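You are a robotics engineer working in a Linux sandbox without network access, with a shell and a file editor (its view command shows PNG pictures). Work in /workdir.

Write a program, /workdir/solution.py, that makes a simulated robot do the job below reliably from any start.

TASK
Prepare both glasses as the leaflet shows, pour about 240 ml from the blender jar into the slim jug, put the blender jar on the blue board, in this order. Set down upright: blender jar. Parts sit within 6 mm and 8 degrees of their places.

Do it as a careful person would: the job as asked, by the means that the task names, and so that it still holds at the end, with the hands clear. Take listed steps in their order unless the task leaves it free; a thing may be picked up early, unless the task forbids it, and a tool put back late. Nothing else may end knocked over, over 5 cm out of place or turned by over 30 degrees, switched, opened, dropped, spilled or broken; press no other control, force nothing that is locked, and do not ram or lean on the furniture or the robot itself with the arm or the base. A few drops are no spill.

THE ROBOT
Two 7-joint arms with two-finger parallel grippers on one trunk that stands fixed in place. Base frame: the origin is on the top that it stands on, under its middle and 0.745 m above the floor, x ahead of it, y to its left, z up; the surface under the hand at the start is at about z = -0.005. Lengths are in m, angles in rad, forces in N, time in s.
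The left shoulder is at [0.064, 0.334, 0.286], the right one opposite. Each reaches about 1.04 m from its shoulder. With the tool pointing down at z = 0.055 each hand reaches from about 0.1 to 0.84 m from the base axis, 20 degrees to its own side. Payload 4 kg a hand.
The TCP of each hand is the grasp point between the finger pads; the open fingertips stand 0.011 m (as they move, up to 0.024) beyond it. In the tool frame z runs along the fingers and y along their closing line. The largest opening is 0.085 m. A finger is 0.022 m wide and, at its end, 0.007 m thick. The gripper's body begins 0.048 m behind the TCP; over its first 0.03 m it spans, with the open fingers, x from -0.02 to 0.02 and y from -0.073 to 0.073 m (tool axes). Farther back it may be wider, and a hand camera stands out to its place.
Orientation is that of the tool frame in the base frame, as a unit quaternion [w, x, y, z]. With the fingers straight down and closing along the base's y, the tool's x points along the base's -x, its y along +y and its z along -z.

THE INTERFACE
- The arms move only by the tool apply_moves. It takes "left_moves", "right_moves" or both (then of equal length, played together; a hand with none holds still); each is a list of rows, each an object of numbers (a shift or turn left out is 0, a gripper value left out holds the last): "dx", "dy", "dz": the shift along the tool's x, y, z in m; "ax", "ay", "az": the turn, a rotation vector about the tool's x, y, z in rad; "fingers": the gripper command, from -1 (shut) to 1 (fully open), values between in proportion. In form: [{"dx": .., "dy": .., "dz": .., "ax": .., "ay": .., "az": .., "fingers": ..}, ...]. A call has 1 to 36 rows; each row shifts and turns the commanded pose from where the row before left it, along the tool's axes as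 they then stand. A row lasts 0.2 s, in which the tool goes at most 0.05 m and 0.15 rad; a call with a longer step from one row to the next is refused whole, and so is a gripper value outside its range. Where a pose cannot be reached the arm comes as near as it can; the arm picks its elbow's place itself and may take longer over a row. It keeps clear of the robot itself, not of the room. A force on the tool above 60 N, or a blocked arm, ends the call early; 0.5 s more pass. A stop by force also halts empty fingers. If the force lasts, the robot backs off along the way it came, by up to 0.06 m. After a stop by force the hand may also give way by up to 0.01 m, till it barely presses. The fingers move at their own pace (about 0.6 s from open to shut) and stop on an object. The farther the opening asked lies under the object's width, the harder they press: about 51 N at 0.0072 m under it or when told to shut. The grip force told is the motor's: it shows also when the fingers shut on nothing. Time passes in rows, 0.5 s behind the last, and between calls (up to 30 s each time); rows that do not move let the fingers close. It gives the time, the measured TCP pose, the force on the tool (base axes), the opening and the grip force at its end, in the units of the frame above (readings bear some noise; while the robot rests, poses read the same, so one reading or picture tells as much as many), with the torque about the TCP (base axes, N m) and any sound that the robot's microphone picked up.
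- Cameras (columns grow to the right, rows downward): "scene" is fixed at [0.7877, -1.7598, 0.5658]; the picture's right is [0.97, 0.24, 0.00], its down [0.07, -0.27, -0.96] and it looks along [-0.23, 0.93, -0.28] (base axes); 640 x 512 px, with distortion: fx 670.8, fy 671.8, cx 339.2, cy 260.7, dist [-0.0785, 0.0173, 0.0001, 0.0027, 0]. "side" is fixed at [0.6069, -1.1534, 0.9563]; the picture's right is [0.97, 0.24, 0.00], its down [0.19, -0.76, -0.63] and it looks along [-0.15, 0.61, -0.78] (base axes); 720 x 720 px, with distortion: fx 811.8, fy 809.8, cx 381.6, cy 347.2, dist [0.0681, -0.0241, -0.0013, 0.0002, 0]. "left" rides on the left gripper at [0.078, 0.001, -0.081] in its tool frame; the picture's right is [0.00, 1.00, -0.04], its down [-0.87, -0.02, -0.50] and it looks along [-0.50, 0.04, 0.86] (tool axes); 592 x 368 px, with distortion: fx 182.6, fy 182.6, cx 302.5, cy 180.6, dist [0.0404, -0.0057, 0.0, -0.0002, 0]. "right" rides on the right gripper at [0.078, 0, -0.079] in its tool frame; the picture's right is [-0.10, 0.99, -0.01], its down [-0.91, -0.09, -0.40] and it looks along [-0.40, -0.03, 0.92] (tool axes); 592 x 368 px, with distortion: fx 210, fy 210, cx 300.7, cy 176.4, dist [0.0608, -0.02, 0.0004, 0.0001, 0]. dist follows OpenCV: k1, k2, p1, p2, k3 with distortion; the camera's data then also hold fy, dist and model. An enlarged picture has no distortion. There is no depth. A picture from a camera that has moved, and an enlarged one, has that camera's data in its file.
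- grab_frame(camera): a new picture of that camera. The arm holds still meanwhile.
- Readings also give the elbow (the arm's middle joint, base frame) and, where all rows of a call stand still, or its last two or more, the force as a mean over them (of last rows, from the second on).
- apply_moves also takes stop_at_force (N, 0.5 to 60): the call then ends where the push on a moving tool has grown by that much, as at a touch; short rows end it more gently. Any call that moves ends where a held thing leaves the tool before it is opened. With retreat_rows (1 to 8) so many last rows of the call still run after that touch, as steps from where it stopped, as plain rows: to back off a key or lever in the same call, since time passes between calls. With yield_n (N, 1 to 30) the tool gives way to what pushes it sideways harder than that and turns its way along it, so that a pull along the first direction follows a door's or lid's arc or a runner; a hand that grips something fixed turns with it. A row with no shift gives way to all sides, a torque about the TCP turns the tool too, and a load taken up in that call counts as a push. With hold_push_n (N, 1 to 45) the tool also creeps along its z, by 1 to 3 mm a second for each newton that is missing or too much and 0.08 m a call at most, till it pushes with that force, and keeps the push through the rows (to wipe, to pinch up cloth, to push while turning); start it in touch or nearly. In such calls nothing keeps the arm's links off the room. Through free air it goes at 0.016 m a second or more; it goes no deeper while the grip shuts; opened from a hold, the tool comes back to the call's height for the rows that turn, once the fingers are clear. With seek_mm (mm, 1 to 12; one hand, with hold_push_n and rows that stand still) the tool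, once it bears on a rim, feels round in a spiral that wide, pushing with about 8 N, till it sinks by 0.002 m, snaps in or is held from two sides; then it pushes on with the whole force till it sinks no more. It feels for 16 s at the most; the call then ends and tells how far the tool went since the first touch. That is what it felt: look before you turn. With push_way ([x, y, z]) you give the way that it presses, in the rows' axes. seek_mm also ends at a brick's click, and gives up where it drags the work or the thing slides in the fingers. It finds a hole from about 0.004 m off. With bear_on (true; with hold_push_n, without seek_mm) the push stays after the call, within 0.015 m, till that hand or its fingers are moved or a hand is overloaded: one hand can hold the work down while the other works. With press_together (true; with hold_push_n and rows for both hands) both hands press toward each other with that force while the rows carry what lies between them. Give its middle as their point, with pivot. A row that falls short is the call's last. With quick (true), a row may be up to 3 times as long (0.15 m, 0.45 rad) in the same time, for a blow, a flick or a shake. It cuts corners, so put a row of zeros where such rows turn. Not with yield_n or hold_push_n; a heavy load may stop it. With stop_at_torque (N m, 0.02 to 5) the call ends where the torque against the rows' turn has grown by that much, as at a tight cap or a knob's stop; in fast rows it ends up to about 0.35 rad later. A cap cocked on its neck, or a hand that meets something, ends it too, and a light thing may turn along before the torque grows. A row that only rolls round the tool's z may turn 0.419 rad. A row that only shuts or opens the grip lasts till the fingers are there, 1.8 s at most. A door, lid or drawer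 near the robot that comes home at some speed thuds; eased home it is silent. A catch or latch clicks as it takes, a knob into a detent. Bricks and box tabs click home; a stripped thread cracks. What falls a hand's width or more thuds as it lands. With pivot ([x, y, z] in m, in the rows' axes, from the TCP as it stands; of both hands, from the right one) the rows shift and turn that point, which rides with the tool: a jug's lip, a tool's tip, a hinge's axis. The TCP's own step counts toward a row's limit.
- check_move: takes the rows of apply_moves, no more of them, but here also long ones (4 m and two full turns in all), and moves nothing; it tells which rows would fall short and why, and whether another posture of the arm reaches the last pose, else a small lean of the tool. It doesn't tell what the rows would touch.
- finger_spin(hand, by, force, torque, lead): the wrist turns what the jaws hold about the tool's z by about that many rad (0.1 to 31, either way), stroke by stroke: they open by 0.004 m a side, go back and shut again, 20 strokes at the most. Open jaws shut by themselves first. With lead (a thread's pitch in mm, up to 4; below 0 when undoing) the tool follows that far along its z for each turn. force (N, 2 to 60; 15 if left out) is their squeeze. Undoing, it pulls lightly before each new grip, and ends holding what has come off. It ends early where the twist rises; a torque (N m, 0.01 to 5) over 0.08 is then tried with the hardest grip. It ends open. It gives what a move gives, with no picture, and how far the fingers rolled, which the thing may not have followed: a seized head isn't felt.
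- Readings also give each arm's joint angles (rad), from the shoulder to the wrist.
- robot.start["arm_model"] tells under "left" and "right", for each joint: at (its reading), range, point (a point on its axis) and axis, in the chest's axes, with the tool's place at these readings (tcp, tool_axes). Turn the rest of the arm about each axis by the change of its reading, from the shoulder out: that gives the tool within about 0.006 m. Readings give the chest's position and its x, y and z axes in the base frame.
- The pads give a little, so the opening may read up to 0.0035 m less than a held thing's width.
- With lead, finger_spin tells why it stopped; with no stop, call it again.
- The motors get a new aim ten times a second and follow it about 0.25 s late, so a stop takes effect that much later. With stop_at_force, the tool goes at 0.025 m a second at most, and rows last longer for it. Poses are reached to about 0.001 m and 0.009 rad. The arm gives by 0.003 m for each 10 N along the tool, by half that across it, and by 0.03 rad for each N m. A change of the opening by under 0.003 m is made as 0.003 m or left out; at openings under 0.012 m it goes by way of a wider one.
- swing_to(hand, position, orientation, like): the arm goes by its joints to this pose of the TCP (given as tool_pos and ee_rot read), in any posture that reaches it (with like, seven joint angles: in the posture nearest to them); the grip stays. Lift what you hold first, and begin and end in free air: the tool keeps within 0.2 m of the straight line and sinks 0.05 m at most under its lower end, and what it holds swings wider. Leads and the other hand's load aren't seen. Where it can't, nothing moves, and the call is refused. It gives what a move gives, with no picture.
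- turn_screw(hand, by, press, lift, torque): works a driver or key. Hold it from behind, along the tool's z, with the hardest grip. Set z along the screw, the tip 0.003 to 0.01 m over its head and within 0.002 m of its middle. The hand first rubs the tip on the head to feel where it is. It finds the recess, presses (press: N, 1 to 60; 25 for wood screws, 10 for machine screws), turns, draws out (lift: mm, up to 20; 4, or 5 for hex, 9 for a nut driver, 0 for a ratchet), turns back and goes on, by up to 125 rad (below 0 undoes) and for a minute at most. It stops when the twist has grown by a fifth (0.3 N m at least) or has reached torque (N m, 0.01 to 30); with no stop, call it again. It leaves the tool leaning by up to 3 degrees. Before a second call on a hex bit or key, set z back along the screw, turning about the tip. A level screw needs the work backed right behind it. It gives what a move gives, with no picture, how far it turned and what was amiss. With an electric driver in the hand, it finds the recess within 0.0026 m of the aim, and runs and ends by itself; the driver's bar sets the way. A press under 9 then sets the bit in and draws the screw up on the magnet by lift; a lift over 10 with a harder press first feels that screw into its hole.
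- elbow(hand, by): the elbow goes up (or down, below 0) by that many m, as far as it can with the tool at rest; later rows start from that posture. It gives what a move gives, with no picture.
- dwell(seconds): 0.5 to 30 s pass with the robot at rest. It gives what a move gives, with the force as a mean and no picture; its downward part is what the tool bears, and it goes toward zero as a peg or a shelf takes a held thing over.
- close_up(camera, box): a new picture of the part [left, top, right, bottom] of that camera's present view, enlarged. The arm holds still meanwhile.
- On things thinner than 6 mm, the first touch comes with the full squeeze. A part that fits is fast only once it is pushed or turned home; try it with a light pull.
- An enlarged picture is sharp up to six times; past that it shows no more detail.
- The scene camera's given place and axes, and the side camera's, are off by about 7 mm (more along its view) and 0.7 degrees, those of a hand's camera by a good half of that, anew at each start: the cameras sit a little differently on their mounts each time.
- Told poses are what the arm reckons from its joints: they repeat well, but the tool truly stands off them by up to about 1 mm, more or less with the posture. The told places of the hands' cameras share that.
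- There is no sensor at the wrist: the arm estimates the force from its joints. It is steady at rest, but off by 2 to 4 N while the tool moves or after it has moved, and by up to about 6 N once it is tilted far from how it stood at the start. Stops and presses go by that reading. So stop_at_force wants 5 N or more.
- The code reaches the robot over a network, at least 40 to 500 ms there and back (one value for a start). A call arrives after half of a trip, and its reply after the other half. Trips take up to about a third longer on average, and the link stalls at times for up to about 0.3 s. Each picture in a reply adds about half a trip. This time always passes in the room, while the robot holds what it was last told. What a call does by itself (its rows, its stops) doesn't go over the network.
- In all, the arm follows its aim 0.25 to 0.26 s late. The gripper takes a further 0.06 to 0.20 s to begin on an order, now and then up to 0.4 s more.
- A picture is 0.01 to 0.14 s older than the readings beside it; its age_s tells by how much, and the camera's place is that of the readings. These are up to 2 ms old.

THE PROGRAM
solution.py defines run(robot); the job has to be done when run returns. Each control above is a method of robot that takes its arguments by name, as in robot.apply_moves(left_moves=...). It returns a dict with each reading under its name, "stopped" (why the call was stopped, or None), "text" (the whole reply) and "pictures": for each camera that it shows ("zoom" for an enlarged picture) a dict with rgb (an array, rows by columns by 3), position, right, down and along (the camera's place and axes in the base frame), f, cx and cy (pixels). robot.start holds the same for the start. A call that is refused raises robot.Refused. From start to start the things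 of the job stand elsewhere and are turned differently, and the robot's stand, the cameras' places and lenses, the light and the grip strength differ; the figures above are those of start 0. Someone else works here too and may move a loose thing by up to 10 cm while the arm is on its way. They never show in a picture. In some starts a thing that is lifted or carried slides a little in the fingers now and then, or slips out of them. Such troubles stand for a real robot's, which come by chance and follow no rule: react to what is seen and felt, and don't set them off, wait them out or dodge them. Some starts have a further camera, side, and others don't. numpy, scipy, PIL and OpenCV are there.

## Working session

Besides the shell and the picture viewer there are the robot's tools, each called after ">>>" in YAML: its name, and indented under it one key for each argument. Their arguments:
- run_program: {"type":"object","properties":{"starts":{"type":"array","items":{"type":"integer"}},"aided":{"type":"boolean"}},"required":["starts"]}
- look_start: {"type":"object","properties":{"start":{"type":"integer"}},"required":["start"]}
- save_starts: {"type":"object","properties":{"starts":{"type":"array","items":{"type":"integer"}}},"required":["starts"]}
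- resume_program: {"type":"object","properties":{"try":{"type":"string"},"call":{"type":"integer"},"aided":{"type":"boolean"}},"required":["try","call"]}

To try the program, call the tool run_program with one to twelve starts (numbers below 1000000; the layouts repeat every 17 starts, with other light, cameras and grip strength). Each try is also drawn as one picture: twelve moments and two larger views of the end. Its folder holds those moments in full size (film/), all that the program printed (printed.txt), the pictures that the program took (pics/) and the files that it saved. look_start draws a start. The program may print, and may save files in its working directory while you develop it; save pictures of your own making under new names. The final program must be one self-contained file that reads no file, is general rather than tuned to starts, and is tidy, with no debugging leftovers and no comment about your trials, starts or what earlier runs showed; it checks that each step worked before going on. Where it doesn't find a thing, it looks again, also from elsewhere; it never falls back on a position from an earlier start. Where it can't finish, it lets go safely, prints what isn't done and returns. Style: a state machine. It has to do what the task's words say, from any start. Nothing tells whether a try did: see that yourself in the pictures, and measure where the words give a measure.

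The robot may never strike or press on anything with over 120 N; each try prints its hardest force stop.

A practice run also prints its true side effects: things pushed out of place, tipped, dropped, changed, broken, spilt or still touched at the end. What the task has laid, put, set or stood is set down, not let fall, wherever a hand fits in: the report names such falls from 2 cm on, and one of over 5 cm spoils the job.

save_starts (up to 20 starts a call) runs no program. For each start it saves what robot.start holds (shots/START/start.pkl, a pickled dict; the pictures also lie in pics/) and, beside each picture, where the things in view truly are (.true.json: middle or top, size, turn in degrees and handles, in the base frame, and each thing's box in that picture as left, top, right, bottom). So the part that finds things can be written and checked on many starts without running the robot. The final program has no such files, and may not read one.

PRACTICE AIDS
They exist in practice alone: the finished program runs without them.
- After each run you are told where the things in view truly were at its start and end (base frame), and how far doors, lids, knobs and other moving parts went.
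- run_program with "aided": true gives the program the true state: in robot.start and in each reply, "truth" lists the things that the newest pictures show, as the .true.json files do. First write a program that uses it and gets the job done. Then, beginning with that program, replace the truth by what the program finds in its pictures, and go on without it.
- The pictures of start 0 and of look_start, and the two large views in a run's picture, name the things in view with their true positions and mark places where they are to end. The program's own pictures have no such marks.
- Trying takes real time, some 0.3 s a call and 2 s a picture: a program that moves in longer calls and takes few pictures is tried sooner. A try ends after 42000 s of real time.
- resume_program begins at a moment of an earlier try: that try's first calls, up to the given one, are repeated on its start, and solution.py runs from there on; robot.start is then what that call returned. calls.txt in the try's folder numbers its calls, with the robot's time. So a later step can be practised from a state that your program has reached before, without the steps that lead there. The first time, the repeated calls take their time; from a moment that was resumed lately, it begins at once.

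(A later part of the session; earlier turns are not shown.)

View /workdir/tmp/m1.png

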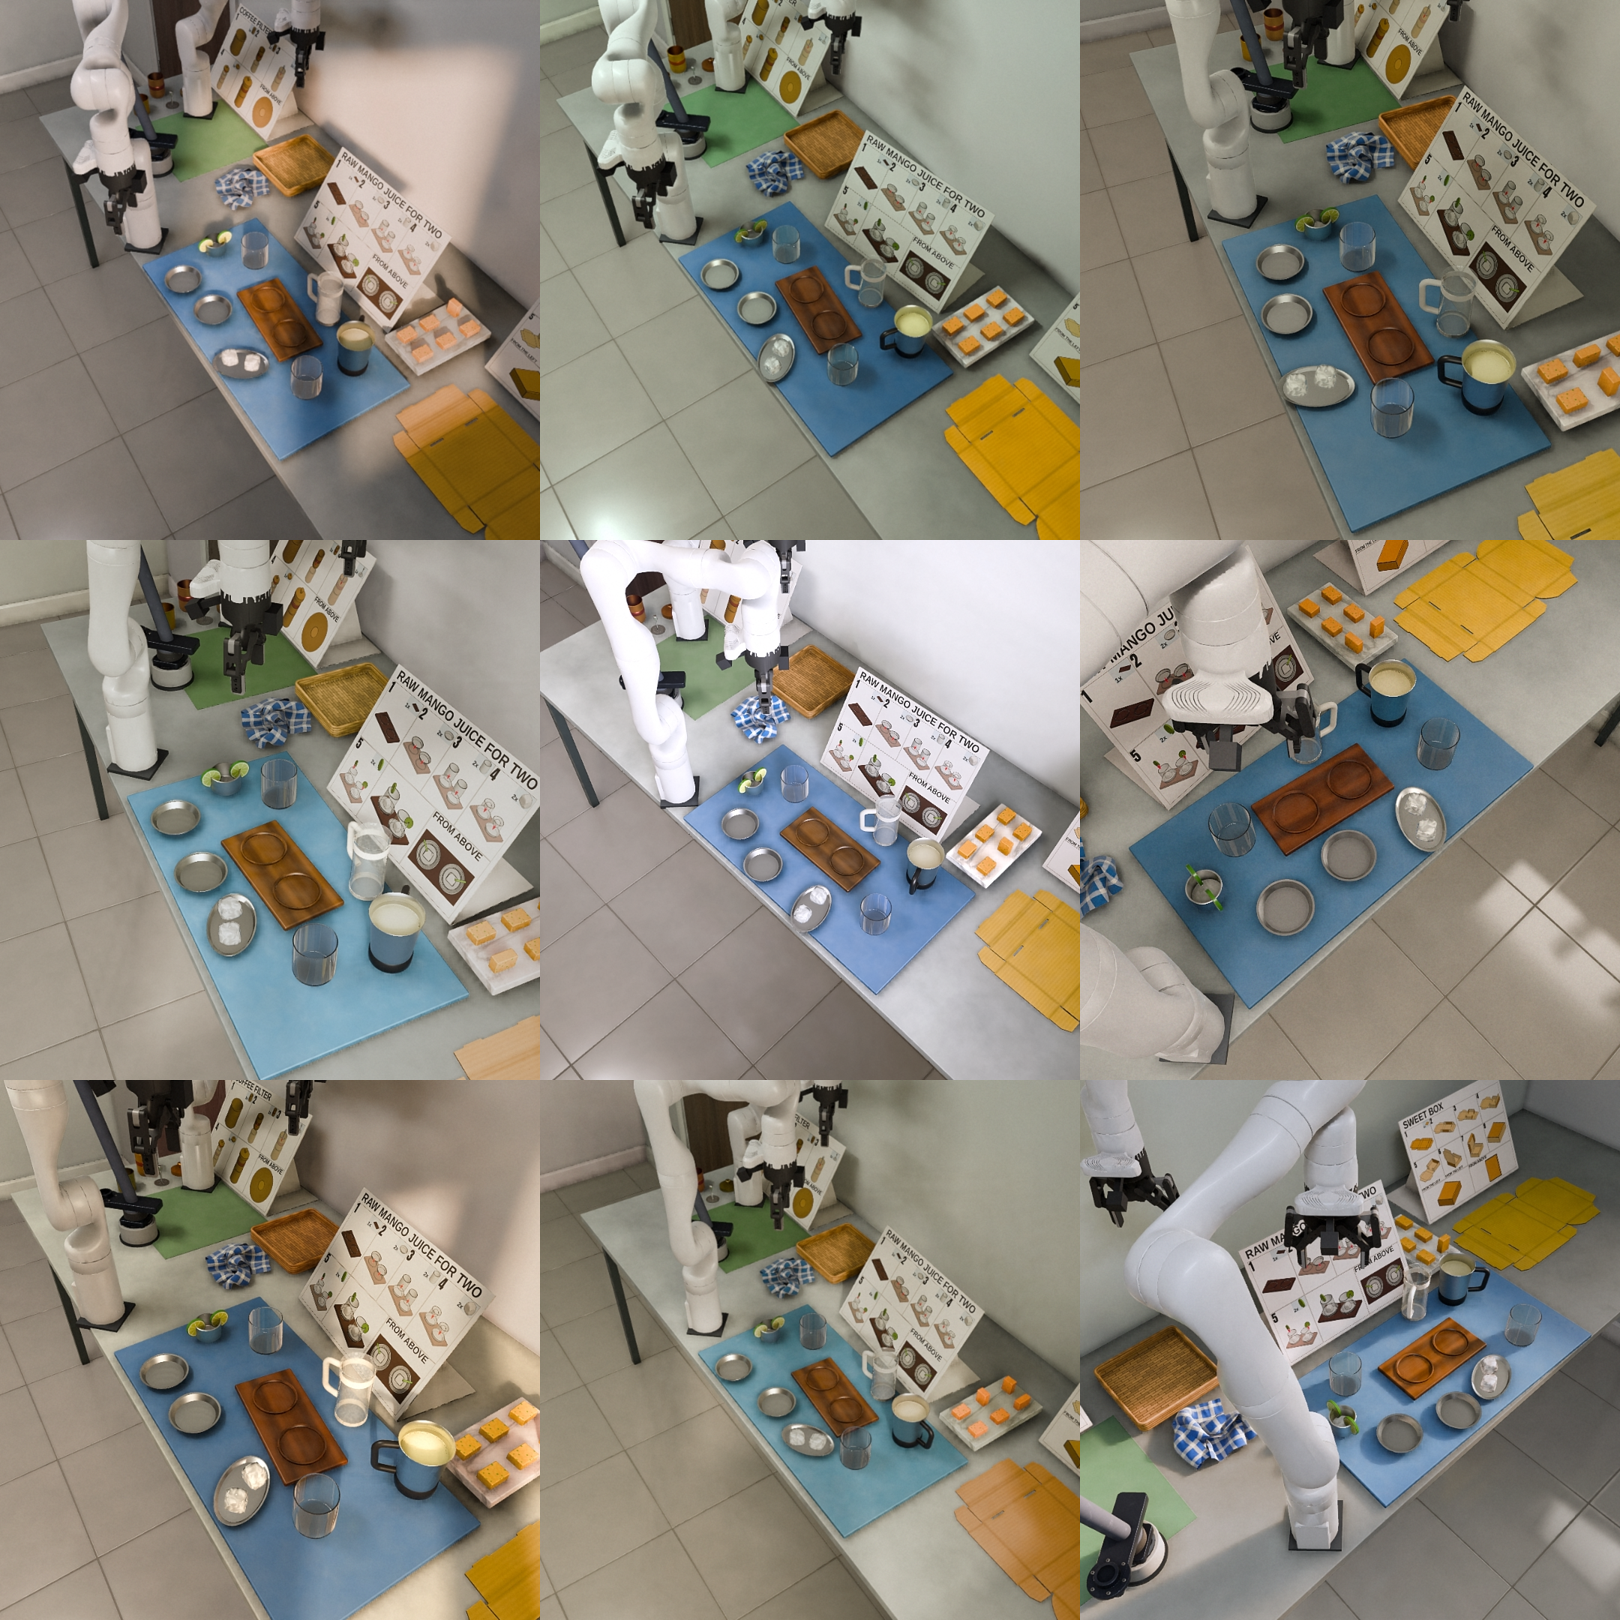

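```bash
cd /workdir; cat > base.py <<'E'
import numpy as np, cv2, pickle
from scipy.spatial.transform import Rotation as Rot
def quat_R(q): return Rot.from_quat([q[1],q[2],q[3],q[0]]).as_matrix()
def R_quat(R):
    q=Rot.from_matrix(R).as_quat(); return [float(q[3]),float(q[0]),float(q[1]),float(q[2])]
def Rz(a): return Rot.from_rotvec([0,0,a]).as_matrix()
DOWN=np.diag([-1.,1,-1])
def project(pic,P):
    P=np.atleast_2d(P)-pic['position']
    z=P@pic['along']; x=P@pic['right']/z; y=P@pic['down']/z
    d=pic.get('dist')
    if d is not None:
        r2=x*x+y*y; k=1+d[0]*r2+d[1]*r2*r2
        x,y=x*k+2*d[2]*x*y+d[3]*(r2+2*x*x), y*k+d[2]*(r2+2*y*y)+2*d[3]*x*y
    return np.c_[pic['cx']+pic['f']*x,pic['cy']+pic.get('fy',pic['f'])*y]
class Arm:
    def __init__(s,robot):
        s.robot=robot; s.take(robot.start); s.cp=s.p.copy(); s.cR=s.R.copy()
    def take(s,r):
        s.r=r; s.p=np.array(r['right_tool_pos']); s.R=quat_R(r['right_ee_rot'])
    def go(s,p=None,R=None,fingers=None,step=0.045,turn=0.14,hold=0,**kw):
        p=s.cp if p is None else np.array(p,float); R=s.cR if R is None else R
        rv=Rot.from_matrix(s.cR.T@R).as_rotvec()
        n=int(max(1,np.ceil(np.linalg.norm(p-s.cp)/step),np.ceil(np.linalg.norm(rv)/turn)))
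        rows=[];Rk=s.cR
        for i in range(n):
            d=Rk.T@(p-s.cp)/n
            row=dict(zip(['dx','dy','dz','ax','ay','az'],map(float,[*d,*(rv/n)])))
            if fingers is not None: row['fingers']=fingers
            rows.append(row); Rk=Rk@Rot.from_rotvec(rv/n).as_matrix()
        rows+=[{'dx':0.0}]*hold
        for i in range(0,len(rows),36):
            r=s.robot.apply_moves(right_moves=rows[i:i+36],**kw); s.take(r)
            if r['stopped']: break
        if r['stopped']: print('STOP',r['stopped']); s.cp=s.p.copy(); s.cR=s.R.copy()
        else: s.cp=p.copy(); s.cR=R.copy()
        return r
def zoom(robot,cam,pic,P,half):
    u,v=project(pic,P)[0]
    h=half*pic['f']/((np.array(P)-pic['position'])@pic['along'])
    H,W=pic['rgb'].shape[:2]
    box=[int(max(0,u-h)),int(max(0,v-h)),int(min(W,u+h)),int(min(H,v+h))]
    return robot.close_up(camera=cam,box=box)
E
cat base.py > solution.py; cat >> solution.py <<'E'
def run(robot):
    st=robot.start
    T=st['truth']
    print(type(T), T if not isinstance(T,list) else T[:2])
    side=st['pictures']['side']
    r=robot.close_up(camera='side',box=[400,85,720,435])
    print(r.keys(), r['text'], {k:(v if k!='rgb' else v.shape) for k,v in r['pictures']['zoom'].items()})
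    robot.close_up(camera='side',box=[515,280,645,410])
    robot.close_up(camera='side',box=[410,190,550,340])
    robot.close_up(camera='side',box=[255,250,355,350])
    robot.close_up(camera='side',box=[455,355,575,475])
    robot.close_up(camera='side',box=[500,460,630,590])
    robot.close_up(camera='scene',box=[380,280,500,410])
    robot.close_up(camera='scene',box=[240,260,350,340])
    a=Arm(robot)
    r=a.go([0.40,-0.50,0.30],Rz(np.radians(44))@DOWN)
    print(r['text'],r['pictures'].keys(), a.p-a.cp)
    r=robot.grab_frame(camera='right')
    print(r['text'],r['pictures'].keys())
    r=robot.check_move(right_moves=[{'dx':-0.3},{'dx':-0.3},{'dx':-0.3}])
    print(r)
    r=robot.dwell(seconds=1)
    print(r['text'])
E
```

```text
(no output)
```

>>> run_program:
  starts: [0]
  aided: true

```text
start 0: the program ran to its end; ended at 5 s after 12 calls; force stops 0; side effects: none; picture: runs/002_start0/film.png
truly, at the start (base frame, m): teak glass stand middle [0.495, -0.567, 0.015], turned -46.0 degrees; steel glass saucer middle [0.329, -0.613, 0.016], turned 149.0 degrees; juice glass middle [0.403, -0.371, 0.046], turned -48.0 degrees; big ice cube middle [0.431, -0.733, 0.026], turned 97.0 degrees; lime wheel middle [0.266, -0.385, 0.043], turned -136.0 degrees; steel glass saucer middle [0.242, -0.499, 0.016], turned 26.0 degrees; juice glass middle [0.576, -0.788, 0.046], turned -6.0 degrees; big ice cube middle [0.502, -0.741, 0.026], turned 24.0 degrees; lime wheel middle [0.312, -0.34, 0.043], turned -136.0 degrees; blender jar middle [0.702, -0.66, 0.064], turned 172.0 degrees; slim jug middle [0.622, -0.522, 0.075], turned 143.0 degrees; blue board middle [0.481, -0.581, 0.001], turned -46.0 degrees; basket middle [0.441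, 0.072, 0.01], turned 134.0 degrees; napkin middle [0.29, -0.076, 0.01], its own corners [[0.307, -0.128, -0.004], [0.215, -0.087, 0.018], [0.233, -0.087, 0.009], [0.383, -0.077, -0.004]], 29% lying open; juice leaflet middle [0.642, -0.266, 0.128], turned -38.0 degrees
truly, at the end (base frame, m): teak glass stand middle [0.495, -0.567, 0.015], turned -46.0 degrees; steel glass saucer middle [0.329, -0.613, 0.016], turned 149.0 degrees; juice glass middle [0.403, -0.371, 0.046], turned -48.0 degrees; big ice cube middle [0.431, -0.733, 0.026], turned 97.0 degrees; lime wheel middle [0.266, -0.385, 0.043], turned -136.0 degrees; steel glass saucer middle [0.242, -0.499, 0.016], turned 26.0 degrees; juice glass middle [0.576, -0.788, 0.046], turned -6.0 degrees; big ice cube middle [0.502, -0.741, 0.026], turned 24.0 degrees; lime wheel middle [0.312, -0.34, 0.043], turned -136.0 degrees; blender jar middle [0.702, -0.66, 0.064], turned 172.0 degrees; slim jug middle [0.622, -0.522, 0.075], turned 143.0 degrees; blue board middle [0.481, -0.581, 0.001], turned -46.0 degrees; small steel cup middle [0.289, -0.363, 0.027], turned -46.0 degrees; oval ice dish middle [0.467, -0.735, 0.013], turned -5.0 degrees; juice leaflet middle [0.642, -0.266, 0.128], turned -38.0 degrees; basket middle [0.441, 0.072, 0.01], turned 134.0 degrees
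op_z': [0.02, 0.066]}, {'name': 'steel glass saucer', 'centre': [0.242, -0.499, 0.016], 'size': [0.1, 0.1, 0.018], 'yaw': 26.0, 'tilt': 0, 'foot_top_z': [0.007, 0.025]}, {'name': 'juice glass', 'centre': [0.576, -0.788, 0.046], 'size': [0.073, 0.072, 0.079], 'yaw': -6.0, 'tilt': 0, 'foot_top_z': [0.007, 0.086]}, {'name': 'big ice cube', 'centre': [0.502, -0.741, 0.026], 'size': [0.038, 0.034, 0.03], 'yaw': 24.0, 'tilt': 0, 'foot_top_z': [0.011, 0.041]}, {'name': 'lime wheel', 'centre': [0.312, -0.34, 0.043], 'size': [0.044, 0.006, 0.044], 'yaw': -136.0, 'tilt': 0, 'foot_top_z': [0.02, 0.066]}, {'name': 'blender jar', 'centre': [0.702, -0.66, 0.064], 'size': [0.131, 0.09, 0.113], 'yaw': 172.0, 'tilt': 0, 'foot_top_z': [0.007, 0.12], 'handles': [[0.646, -0.652, 0.073]]}, {'name': 'slim jug', 'centre': [0.622, -0.522, 0.075], 'size': [0.107, 0.068, 0.136], 'yaw': 143.0, 'tilt': 0, 'foot_top_z': [0.007, 0.143], 'handles': [[0.587, -0.495, 0.085]]}, {'name': 'blue board', 'centre': [0.481, -0.581, 0.001], 'size': [0.7, 0.37, 0.012], 'yaw': -46.0, 'tilt': 0, 'foot_top_z': [-0.005, 0.007]}, {'name': 'small steel cup', 'centre': [0.289, -0.363, 0.027], 'size': [0.066, 0.066, 0.04], 'yaw': -46.0, 'tilt': 0, 'foot_top_z': [0.007, 0.047]}, {'name': 'oval ice dish', 'centre': [0.467, -0.735, 0.013], 'size': [0.139, 0.085, 0.012], 'yaw': -5.0, 'tilt': 0, 'foot_top_z': [0.007, 0.019]}, {'name': 'juice leaflet', 'centre': [0.642, -0.266, 0.128], 'size': [0.42, 0.193, 0.265], 'yaw': -38.0, 'tilt': 0, 'foot_top_z': [-0.005, 0.26]}, {'name': 'basket', 'centre': [0.441, 0.072, 0.01], 'size': [0.215, 0.215, 0.03], 'yaw': 134.0, 'tilt': 0, 'foot_top_z': [-0.005, 0.025]}], 'pictures': {}}
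time: 5.2
left_tool_pos: [0.4566, -0.0574, 0.3931]
left_ee_rot: [0.0, 0.0, 1.0, 0.0]
left_ft_force: [-0.1, 0.0, 0.0]
left_mean force: [-0.11, -0.04, -0.05]
left_wrist_torque: [-0.05, -0.01, 0.01]
left_gripper_width: 0.0851
left_grip_force: 0.1
left_joint angles: [0.747, 0.637, -0.068, 0.684, 0.042, 1.82, 2.349]
left_elbow: [0.247, 0.164, 0.624]
right_tool_pos: [0.3998, -0.5002, 0.2999]
right_ee_rot: [0.001, -0.375, 0.927, 0.002]
right_ft_force: [0.2, 0.2, 1.0]
right_mean force: [0.27, 0.3, 1.01]
right_wrist_torque: [0.08, 0.11, 0.03]
right_gripper_width: 0.0851
right_grip_force: 0.0
right_joint angles: [-0.473, 0.188, -0.003, 1.67, -0.003, 1.283, -1.902]
right_elbow: [0.1279, -0.3709, 0.699]
chest position: [-0.0, 0.0001, 0.2857]
chest axes: [[1.0, 0.0, 0.0], [0.0, 1.0, 0.0], [0.0, 0.0, 1.0]]
```

```bash
cd /workdir; ls runs/002_start0 runs/002_start0/*/; cat runs/002_start0/calls.txt; cut -c1-900 runs/002_start0/printed.txt | grep -v "^left_\|^chest"
```

```text
runs/002_start0:
calls.txt
film
film.png
pics
printed.txt
solution.py

runs/002_start0/film/:
00_0s.png
01_0s.png
02_0s.png
03_5s.png
04_5s.png
05_5s.png
06_5s.png
07_5s.png
08_5s.png
09_5s.png
10_5s.png
11_5s.png

runs/002_start0/pics/:
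000_left.json
000_left.png
000_right.json
000_right.png
000_scene.json
000_scene.png
000_side.json
000_side.png
001_zoom.json
001_zoom.png
002_zoom.json
002_zoom.png
003_zoom.json
003_zoom.png
004_zoom.json
004_zoom.png
005_zoom.json
005_zoom.png
006_zoom.json
006_zoom.png
007_zoom.json
007_zoom.png
008_zoom.json
008_zoom.png
010_right.json
010_right.png
1 0.1 s close_up
2 0.3 s close_up
3 0.5 s close_up
4 0.7 s close_up
5 0.9 s close_up
6 1.1 s close_up
7 1.3 s close_up
8 1.5 s close_up
9 3.3 s apply_moves
10 3.5 s grab_frame
11 3.6 s check_move
12 5.2 s dwell
<class 'list'> [{'name': 'teak glass stand', 'centre': [0.495, -0.567, 0.015], 'size': [0.25, 0.125, 0.016], 'yaw': -46.0, 'tilt': 0, 'foot_top_z': [0.007, 0.023]}, {'name': 'steel glass saucer', 'centre': [0.329, -0.613, 0.016], 'size': [0.1, 0.1, 0.018], 'yaw': 149.0, 'tilt': 0, 'foot_top_z': [0.007, 0.025]}]
dict_keys(['stopped', 'text', '2.06 times; it has an f, cx and cy of its own', 'truth', 'pictures']) 2.06 times; it has an f, cx and cy of its own {'position': array([ 0.6069, -1.1534,  0.9563]), 'right': array([0.9712, 0.2381, 0.    ]), 'down': array([ 0.1853, -0.7557, -0.6282]), 'along': array([-0.1496,  0.6101, -0.7781]), 'f': 1676.3, 'cx': -4.4, 'cy': 538.2, 'age_s': 0.108, 'rgb': (720, 720, 3)}
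time: 3.3
right_tool_pos: [0.4002, -0.5004, 0.3]
right_ee_rot: [0.0, -0.375, 0.927, 0.004]
right_ft_force: [0.7, 0.6, 0.7]
right_wrist_torque: [0.07, 0.23, 0.07]
right_gripper_width: 0.0851
right_grip_force: 0.1
right_joint angles: [-0.475, 0.192, -0.003, 1.665, -0.003, 1.288, -1.899]
right_elbow: [0.1289, -0.3718, 0.699]
right joints allow a turn about the tool's z of: [1.222, -6.109]
taken dict_keys(['right'])
{'stopped': None, 'text': 'right hand would fall short: row 2, 3 (row 2: joint 4 at its end (1 is at the shoulder); short by 0.173 m and 0.0 rad; no clear posture reaches the last pose from here)', 'right hand would fall short': 'row 2, 3 (row 2: joint 4 at its end (1 is at the shoulder); short by 0.173 m and 0.0 rad; no clear posture reaches the last pose from here)', 'truth': [{'name': 'teak glass stand', 'centre': [0.495, -0.567, 0.015], 'size': [0.25, 0.125, 0.016], 'yaw': -46.0, 'tilt': 0, 'foot_top_z': [0.007, 0.023]}, {'name': 'steel glass saucer', 'centre': [0.329, -0.613, 0.016], 'size': [0.1, 0.1, 0.018], 'yaw': 149.0, 'tilt': 0, 'foot_top_z': [0.007, 0.025]}, {'name': 'juice glass', 'centre': [0.403, -0.371, 0.046], 'size': [0.073, 0.072, 0.079], 'yaw': -48.0, 'tilt': 0, 'foot_top_z': [0.007, 0.086]}, {'name': 'big ice cube', 'centre': [0.431, -0.733, 0.026], 'size': [0.038, 0
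time: 5.2
right_tool_pos: [0.3998, -0.5002, 0.2999]
right_ee_rot: [0.001, -0.375, 0.927, 0.002]
right_ft_force: [0.2, 0.2, 1.0]
right_mean force: [0.27, 0.3, 1.01]
right_wrist_torque: [0.08, 0.11, 0.03]
right_gripper_width: 0.0851
right_grip_force: 0.0
right_joint angles: [-0.473, 0.188, -0.003, 1.67, -0.003, 1.283, -1.902]
right_elbow: [0.1279, -0.3709, 0.699]
```

View /workdir/runs/002_start0/pics/001_zoom.png

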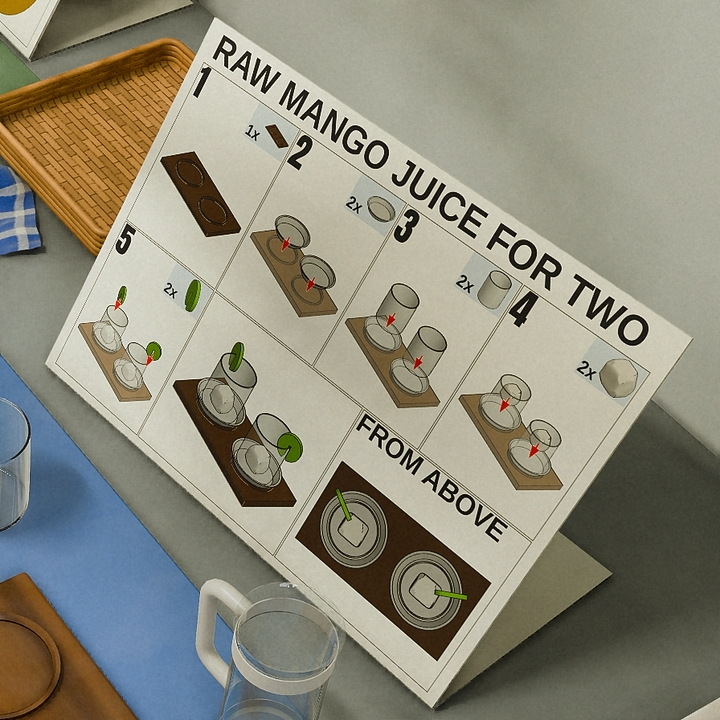

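```bash
cd /workdir; cat > mont.py <<'E'
import sys
from PIL import Image
out=sys.argv[1]; cols=int(sys.argv[2]); w=int(sys.argv[3])
ims=[Image.open(f).convert('RGB') for f in sys.argv[4:]]
ims=[im.resize((w,int(im.height*w/im.width)),Image.LANCZOS) for im in ims]
h=max(i.height for i in ims)
W=Image.new('RGB',(cols*w,h*((len(ims)+cols-1)//cols)))
for i,im in enumerate(ims): W.paste(im,((i%cols)*w,(i//cols)*h))
W.save(out)
E
p=runs/002_start0/pics; python3 mont.py tmp/m.png 2 720 $p/002_zoom.png $p/003_zoom.png; python3 mont.py tmp/m2.png 3 520 $p/00[45678]_zoom.png $p/010_right.png
```

```text
(no output)
```

View /workdir/tmp/m.png

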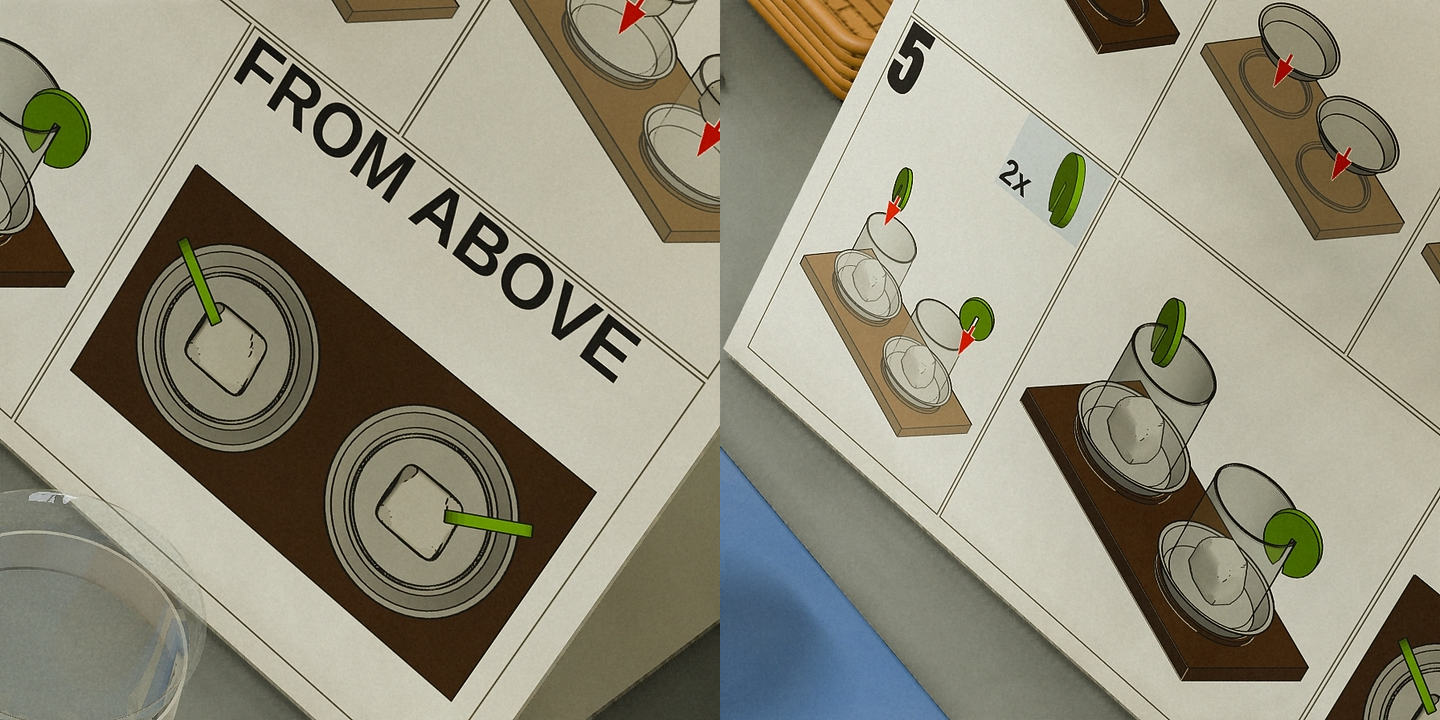

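View /workdir/tmp/m2.png

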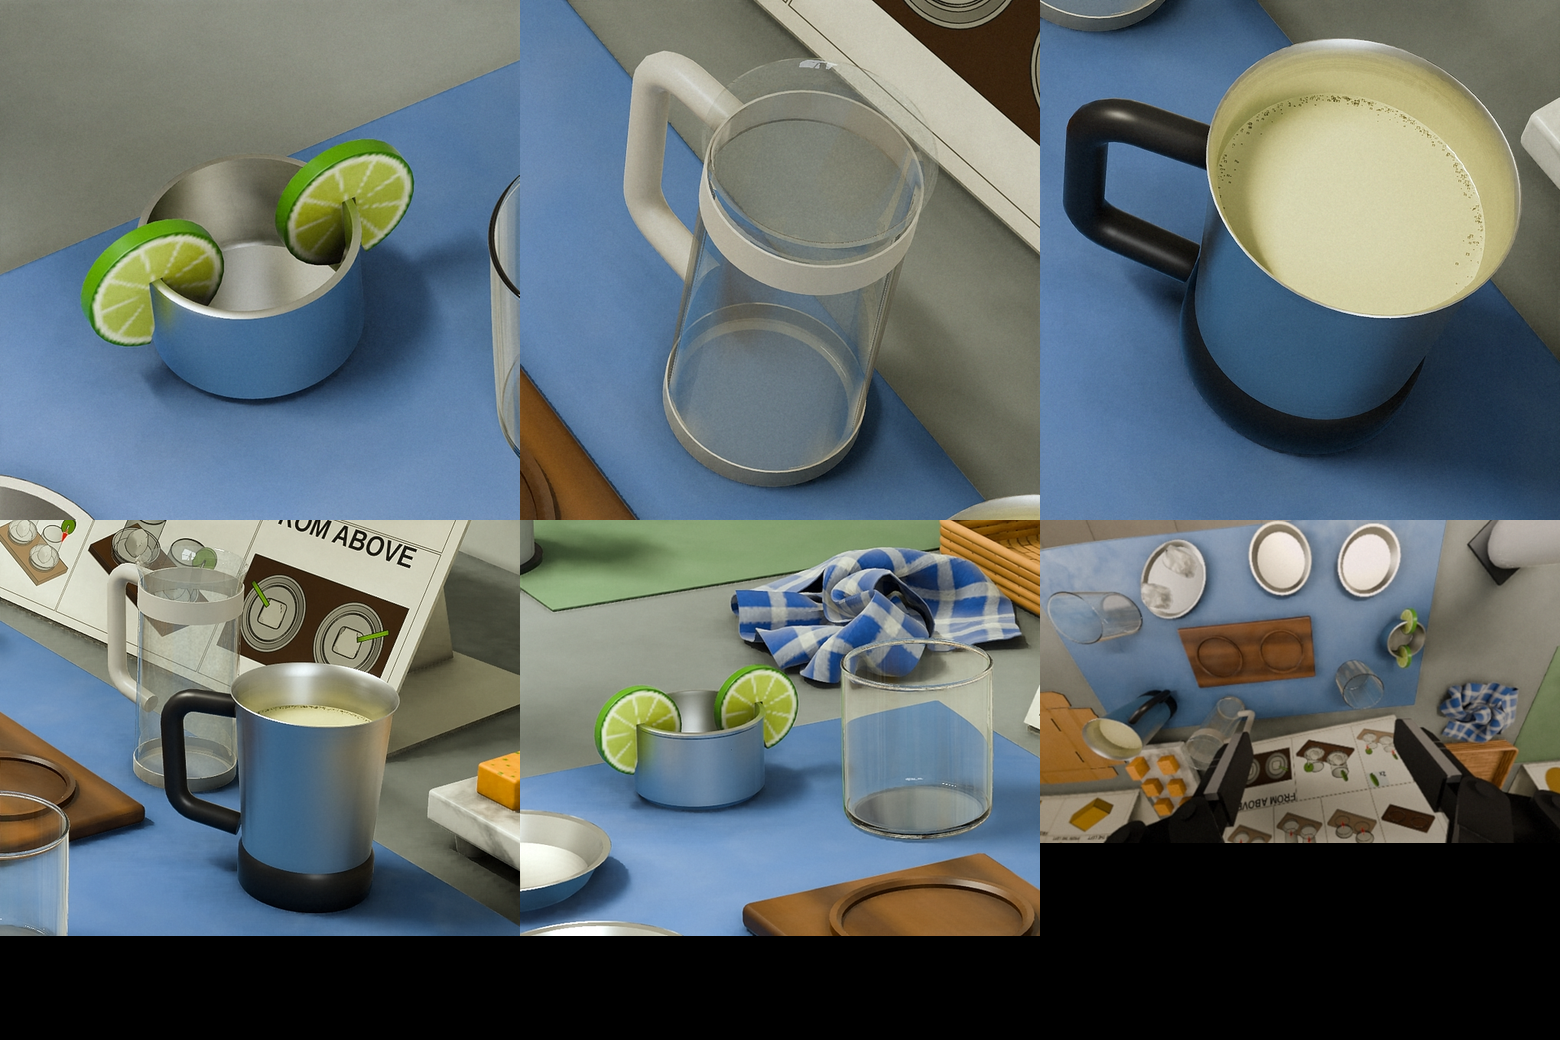

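>>> save_starts:
  starts: [17,18,19,20,21,22,23,24,25,26,1027,2028,30029,40030,500031,600032,700033,81234,9135,936]

```text
shots/17: start.pkl, pics/000_scene.true.json, pics/000_right.true.json, pics/000_left.true.json, pics/000_side.true.json
shots/18: start.pkl, pics/000_scene.true.json, pics/000_right.true.json, pics/000_left.true.json, pics/000_side.true.json
shots/19: start.pkl, pics/000_scene.true.json, pics/000_right.true.json, pics/000_left.true.json, pics/000_side.true.json
shots/20: start.pkl, pics/000_scene.true.json, pics/000_right.true.json, pics/000_left.true.json, pics/000_side.true.json
shots/21: start.pkl, pics/000_scene.true.json, pics/000_right.true.json, pics/000_left.true.json, pics/000_side.true.json
shots/22: start.pkl, pics/000_scene.true.json, pics/000_right.true.json, pics/000_left.true.json, pics/000_side.true.json
shots/23: start.pkl, pics/000_scene.true.json, pics/000_right.true.json, pics/000_left.true.json, pics/000_side.true.json
shots/24: start.pkl, pics/000_scene.true.json, pics/000_right.true.json, pics/000_left.true.json, pics/000_side.true.json
shots/25: start.pkl, pics/000_scene.true.json, pics/000_right.true.json, pics/000_left.true.json, pics/000_side.true.json
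shots/26: start.pkl, pics/000_scene.true.json, pics/000_right.true.json, pics/000_left.true.json, pics/000_side.true.json
shots/1027: start.pkl, pics/000_scene.true.json, pics/000_right.true.json, pics/000_left.true.json, pics/000_side.true.json
shots/2028: start.pkl, pics/000_scene.true.json, pics/000_right.true.json, pics/000_left.true.json, pics/000_side.true.json
shots/30029: start.pkl, pics/000_scene.true.json, pics/000_right.true.json, pics/000_left.true.json, pics/000_side.true.json
shots/40030: start.pkl, pics/000_scene.true.json, pics/000_right.true.json, pics/000_left.true.json, pics/000_side.true.json
shots/500031: start.pkl, pics/000_scene.true.json, pics/000_right.true.json, pics/000_left.true.json, pics/000_side.true.json
shots/600032: start.pkl, pics/000_scene.true.json, pics/000_right.true.json, pics/000_left.true.json, pics/000_side.true.json
shots/700033: start.pkl, pics/000_scene.true.json, pics/000_right.true.json, pics/000_left.true.json, pics/000_side.true.json
shots/81234: start.pkl, pics/000_scene.true.json, pics/000_right.true.json, pics/000_left.true.json, pics/000_side.true.json
shots/9135: start.pkl, pics/000_scene.true.json, pics/000_right.true.json, pics/000_left.true.json, pics/000_side.true.json
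shots/936: start.pkl, pics/000_scene.true.json, pics/000_right.true.json, pics/000_left.true.json, pics/000_side.true.json
```

```bash
cd /workdir; cat > tab2.py <<'E'
import json,glob,sys,pickle,os,numpy as np,collections
S=sorted(map(int,os.listdir('shots')))
sizes=collections.defaultdict(set); rel=collections.defaultdict(list)
for s in S:
    th={}
    for c in ['scene','side','right','left']:
        try: d=json.load(open(f'shots/{s}/pics/000_{c}.true.json'))
        except: continue
        for t in d['things']: th[(t['name'],tuple(t['centre']))]=t
    st=pickle.load(open(f'shots/{s}/start.pkl','rb'))
    b=[t for t in th.values() if t['name']=='blue board'][0]
    a=np.radians(b['yaw']); R=np.array([[np.cos(a),np.sin(a)],[-np.sin(a),np.cos(a)]])
    j=[t for t in th.values() if t['name']=='blender jar'][0]
    if s>16: print(s,s%17,list(st['pictures']),b['centre'],b['yaw'],'jar',j['centre'],j['yaw'],st['pictures']['scene']['position'].round(2),st['pictures']['right']['f'],st['right_joint angles'])
    cnt=collections.Counter()
    for t in sorted(th.values(),key=lambda t:(R@(np.array(t['centre'][:2])))[0]):
        if 'size' not in t: continue
        sizes[t['name']].add((tuple(t['size']),t['tilt']))
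        cnt[t['name']]+=1
        rel[t['name'],cnt[t['name']]].append([*(R@(np.array(t['centre'][:2])-b['centre'][:2])),t['centre'][2]-b['foot_top_z'][1],(t['yaw']-b['yaw']+180)%360-180])
for k,v in sizes.items(): print(k,v)
np.set_printoptions(suppress=True,precision=3)
for k,v in sorted(rel.items()): v=np.array(v); print(k,len(v),v.min(0),v.max(0))
E
python3 tab2.py; pip list 2>/dev/null | head -40
```

```text
17 0 ['scene', 'right', 'left', 'side'] [0.481, -0.581, 0.001] -46.0 jar [0.702, -0.66, 0.064] 172.0 [ 0.87 -1.39  0.44] 198.9 [-0.501, -0.079, -0.019, 1.384, -0.002, 1.838, -2.662]
18 1 ['scene', 'right', 'left', 'side'] [0.452, -0.577, -0.004] -48.0 jar [0.685, -0.66, 0.059] 82.0 [ 0.59 -1.76  0.65] 227.0 [-0.536, -0.049, -0.154, 1.447, -0.007, 1.744, -2.761]
19 2 ['scene', 'right', 'left', 'side'] [0.461, -0.561, -0.001] -46.0 jar [0.705, -0.637, 0.062] -149.0 [ 0.99 -1.29  0.36] 221.5 [-0.901, -0.101, -0.349, 1.511, -0.035, 1.724, -2.592]
20 3 ['scene', 'right', 'left', 'side'] [0.454, -0.574, -0.002] -47.0 jar [0.676, -0.655, 0.061] -174.0 [ 0.89 -1.33  0.52] 201.3 [1.297, -0.339, 0.887, 1.635, 0.262, 1.719, 2.744]
21 4 ['scene', 'right', 'left', 'side'] [0.469, -0.585, -0.002] -47.0 jar [0.705, -0.664, 0.061] 88.0 [ 0.91 -1.36  0.47] 203.1 [1.23, -0.3, 0.569, 1.442, 0.173, 1.95, 2.525]
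22 5 ['scene', 'right', 'left', 'side'] [0.451, -0.56, 0.0] -48.0 jar [0.681, -0.66, 0.063] -118.0 [ 0.74 -1.39  0.48] 176.7 [-0.654, -0.066, -0.225, 1.487, -0.016, 1.717, -2.712]
23 6 ['scene', 'right', 'left', 'side'] [0.468, -0.537, -0.003] -47.0 jar [0.699, -0.612, 0.059] 56.0 [ 0.67 -1.73  0.58] 213.3 [0.363, 0.061, 0.756, 1.37, -0.042, 1.728, -2.758]
24 7 ['scene', 'right', 'left', 'side'] [0.523, -0.561, 0.001] -44.0 jar [0.773, -0.621, 0.063] -172.0 [ 0.71 -1.4   0.52] 182.0 [1.157, -0.358, 0.496, 1.522, 0.18, 1.934, 2.519]
25 8 ['scene', 'right', 'left', 'side'] [0.436, -0.601, 0.002] -49.0 jar [0.669, -0.703, 0.064] -48.0 [ 0.61 -1.43  0.63] 207.7 [-0.304, -0.031, 0.002, 1.515, 0.0, 1.658, -2.836]
26 9 ['scene', 'right', 'left', 'side'] [0.473, -0.603, -0.001] -48.0 jar [0.699, -0.675, 0.062] -95.0 [ 0.68 -1.46  0.45] 231.4 [-1.04, -0.234, -0.581, 1.464, -0.134, 1.871, -2.709]
936 1 ['scene', 'right', 'left', 'side'] [0.452, -0.577, -0.004] -48.0 jar [0.685, -0.66, 0.059] 82.0 [ 0.86 -1.34  0.56] 196.2 [-0.644, -0.063, -0.223, 1.487, -0.014, 1.716, -2.723]
1027 7 ['scene', 'right', 'left', 'side'] [0.523, -0.561, 0.001] -44.0 jar [0.773, -0.621, 0.063] -172.0 [ 0.69 -1.42  0.46] 224.1 [-0.529, -0.051, -0.157, 1.491, -0.009, 1.702, -2.772]
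2028 5 ['scene', 'right', 'left', 'side'] [0.451, -0.56, 0.0] -48.0 jar [0.681, -0.66, 0.063] -118.0 [ 0.65 -1.42  0.48] 189.1 [-1.232, -0.096, -0.696, 1.585, -0.061, 1.628, -2.608]
9135 6 ['scene', 'right', 'left', 'side'] [0.468, -0.537, -0.003] -47.0 jar [0.699, -0.612, 0.059] 56.0 [ 0.87 -1.32  0.5 ] 234.2 [1.311, -0.349, 0.588, 1.524, 0.202, 1.904, 2.461]
30029 7 ['scene', 'right', 'left', 'side'] [0.523, -0.561, 0.001] -44.0 jar [0.773, -0.621, 0.063] -172.0 [ 0.8  -1.36  0.56] 195.2 [-1.286, -0.279, -0.703, 1.463, -0.19, 1.89, -2.599]
40030 12 ['scene', 'right', 'left', 'side'] [0.45, -0.586, 0.003] -49.0 jar [0.67, -0.687, 0.065] -109.0 [ 0.96 -1.27  0.59] 177.7 [0.035, 0.161, 0.63, 1.428, -0.093, 1.583, -2.553]
81234 8 ['scene', 'right', 'left', 'side'] [0.436, -0.601, 0.002] -48.0 jar [0.67, -0.703, 0.064] -48.0 [ 0.74 -1.43  0.5 ] 191.8 [1.253, -0.353, 0.546, 1.482, 0.194, 1.958, 2.482]
500031 10 ['scene', 'right', 'left', 'side'] [0.449, -0.613, 0.004] -50.0 jar [0.674, -0.711, 0.067] -22.0 [ 0.45 -1.46  0.57] 211.5 [-0.724, -0.08, -0.215, 1.408, -0.017, 1.812, -2.635]
600032 0 ['scene', 'right', 'left', 'side'] [0.481, -0.581, 0.001] -46.0 jar [0.702, -0.66, 0.064] 172.0 [ 0.57 -1.47  0.53] 217.4 [-0.81, -0.068, -0.346, 1.461, -0.026, 1.747, -2.683]
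700033 7 ['scene', 'right', 'left', 'side'] [0.523, -0.561, 0.001] -44.0 jar [0.773, -0.621, 0.063] -172.0 [ 0.78 -1.42  0.45] 205.4 [-0.918, -0.093, -0.398, 1.559, -0.037, 1.669, -2.623]
basket {((0.215, 0.215, 0.03), 0)}
lime wheel {((0.044, 0.006, 0.044), 0)}
steel glass saucer {((0.1, 0.1, 0.018), 0)}
juice glass {((0.073, 0.072, 0.079), 0)}
juice leaflet {((0.42, 0.193, 0.265), 0)}
teak glass stand {((0.25, 0.125, 0.016), 0)}
blue board {((0.7, 0.37, 0.012), 0)}
slim jug {((0.107, 0.068, 0.136), 0)}
big ice cube {((0.038, 0.034, 0.03), 0)}
blender jar {((0.131, 0.09, 0.113), 0)}
small steel cup {((0.058, 0.058, 0.039), 0), ((0.06, 0.06, 0.043), 0), ((0.064, 0.064, 0.04), 0), ((0.066, 0.066, 0.04), 0), ((0.065, 0.065, 0.042), 0), ((0.061, 0.061, 0.039), 0), ((0.059, 0.059, 0.039), 0), ((0.06, 0.06, 0.04), 0), ((0.062, 0.062, 0.038), 0), ((0.062, 0.062, 0.04), 0), ((0.066, 0.066, 0.039), 0), ((0.065, 0.065, 0.037), 0)}
oval ice dish {((0.139, 0.085, 0.012), 0)}
('basket', 1) 29 [  -0.521    0.401    0.003 -180.   ] [ -0.461   0.426   0.003 179.   ]
('big ice cube', 1) 37 [   0.031   -0.177    0.019 -143.   ] [  0.09   -0.091   0.019 143.   ]
('big ice cube', 2) 37 [   0.071   -0.167    0.019 -171.   ] [  0.13   -0.09    0.019 145.   ]
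('blender jar', 1) 37 [   0.205    0.1      0.056 -142.   ] [  0.232   0.131   0.057 135.   ]
('blue board', 1) 37 [ 0.     0.    -0.006  0.   ] [ 0.     0.    -0.006  0.   ]
('juice glass', 1) 37 [  -0.21     0.057    0.039 -125.   ] [ -0.172   0.107   0.04  172.   ]
('juice glass', 2) 37 [   0.187   -0.075    0.039 -174.   ] [  0.227  -0.021   0.04  165.   ]
('juice leaflet', 1) 7 [-0.115  0.312  0.12  -7.   ] [-0.047  0.344  0.121 12.   ]
('lime wheel', 1) 37 [ -0.291  -0.019   0.033 -90.   ] [ -0.289   0.046   0.038 -90.   ]
('lime wheel', 2) 37 [ -0.29   -0.019   0.033 -90.   ] [ -0.289   0.049   0.038 -90.   ]
('oval ice dish', 1) 3 [   0.061   -0.146    0.006 -114.   ] [  0.092  -0.116   0.006 122.   ]
('slim jug', 1) 37 [   0.039    0.132    0.067 -178.   ] [  0.067   0.15    0.068 164.   ]
('small steel cup', 1) 18 [-0.291  0.012  0.019  0.   ] [-0.289  0.017  0.021  0.   ]
('steel glass saucer', 1) 37 [  -0.239   -0.139    0.008 -174.   ] [ -0.203  -0.088   0.009 149.   ]
('steel glass saucer', 2) 37 [  -0.093   -0.14     0.008 -173.   ] [ -0.057  -0.095   0.009 143.   ]
('teak glass stand', 1) 37 [-0.015  0.008  0.008 -9.   ] [ 0.016  0.035  0.008 10.   ]
```

```bash
cd /workdir; cat > leaf0.py <<'E'
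import cv2,numpy as np
im=cv2.imread('runs/002_start0/pics/002_zoom.png')
g=cv2.cvtColor(im,cv2.COLOR_BGR2GRAY)
m=(g<110).astype(np.uint8); m=cv2.morphologyEx(m,cv2.MORPH_OPEN,np.ones((3,3)))
cs,_=cv2.findContours(m,cv2.RETR_EXTERNAL,cv2.CHAIN_APPROX_NONE)
c=max(cs,key=cv2.contourArea)[:,0].astype(float)
q=np.array([[196,164],[597,491],[454,701],[70,370]],float)
L=[]
for i in range(4):
    a,b=q[i],q[(i+1)%4]; d=(b-a)/np.linalg.norm(b-a); n=np.array([-d[1],d[0]])
    t=(c-a)@d; s=(abs((c-a)@n)<4)&(t>10)&(t<np.linalg.norm(b-a)-10)
    vx,vy,x,y=cv2.fitLine(c[s].astype(np.float32),cv2.DIST_HUBER,0,.01,.01).ravel()
    x,y=np.array([x,y])-0.5*n
    L.append(np.cross([x,y,1],[x+vx,y+vy,1]))
Q=np.array([np.cross(L[i-1],L[i]) for i in range(4)]);Q=Q[:,:2]/Q[:,2:]
print(Q)
k=5
H=cv2.getPerspectiveTransform(Q.astype(np.float32),np.float32([[0,0],[250*k,0],[250*k,125*k],[0,125*k]]))
w=cv2.warpPerspective(im,H,(250*k,125*k),flags=cv2.INTER_CUBIC)
cv2.imwrite('tmp/m.png',w)
f=w.astype(float); gm=((f[...,1]-f[...,0])>50)&(f[...,1]>f[...,2])
n,lab=cv2.connectedComponents(gm.astype(np.uint8))
for i in range(1,n):
    ys,xs=np.nonzero(lab==i)
    if len(xs)<500: continue
    r=cv2.minAreaRect(np.c_[xs/k-125,62.5-ys/k].astype(np.float32)); print(r)
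E
python3 leaf0.py
```

```text
[[195.70770575 162.55748111]
 [596.76058006 491.74879138]
 [450.91518722 701.80147431]
 [ 69.04670365 369.76249659]]
((91.97069549560547, 17.190786361694336), (42.86952590942383, 5.663524150848389), 29.981637954711914)
((-91.56385803222656, 17.147659301757812), (5.313902378082275, 42.936912536621094), 60.0543212890625)
```

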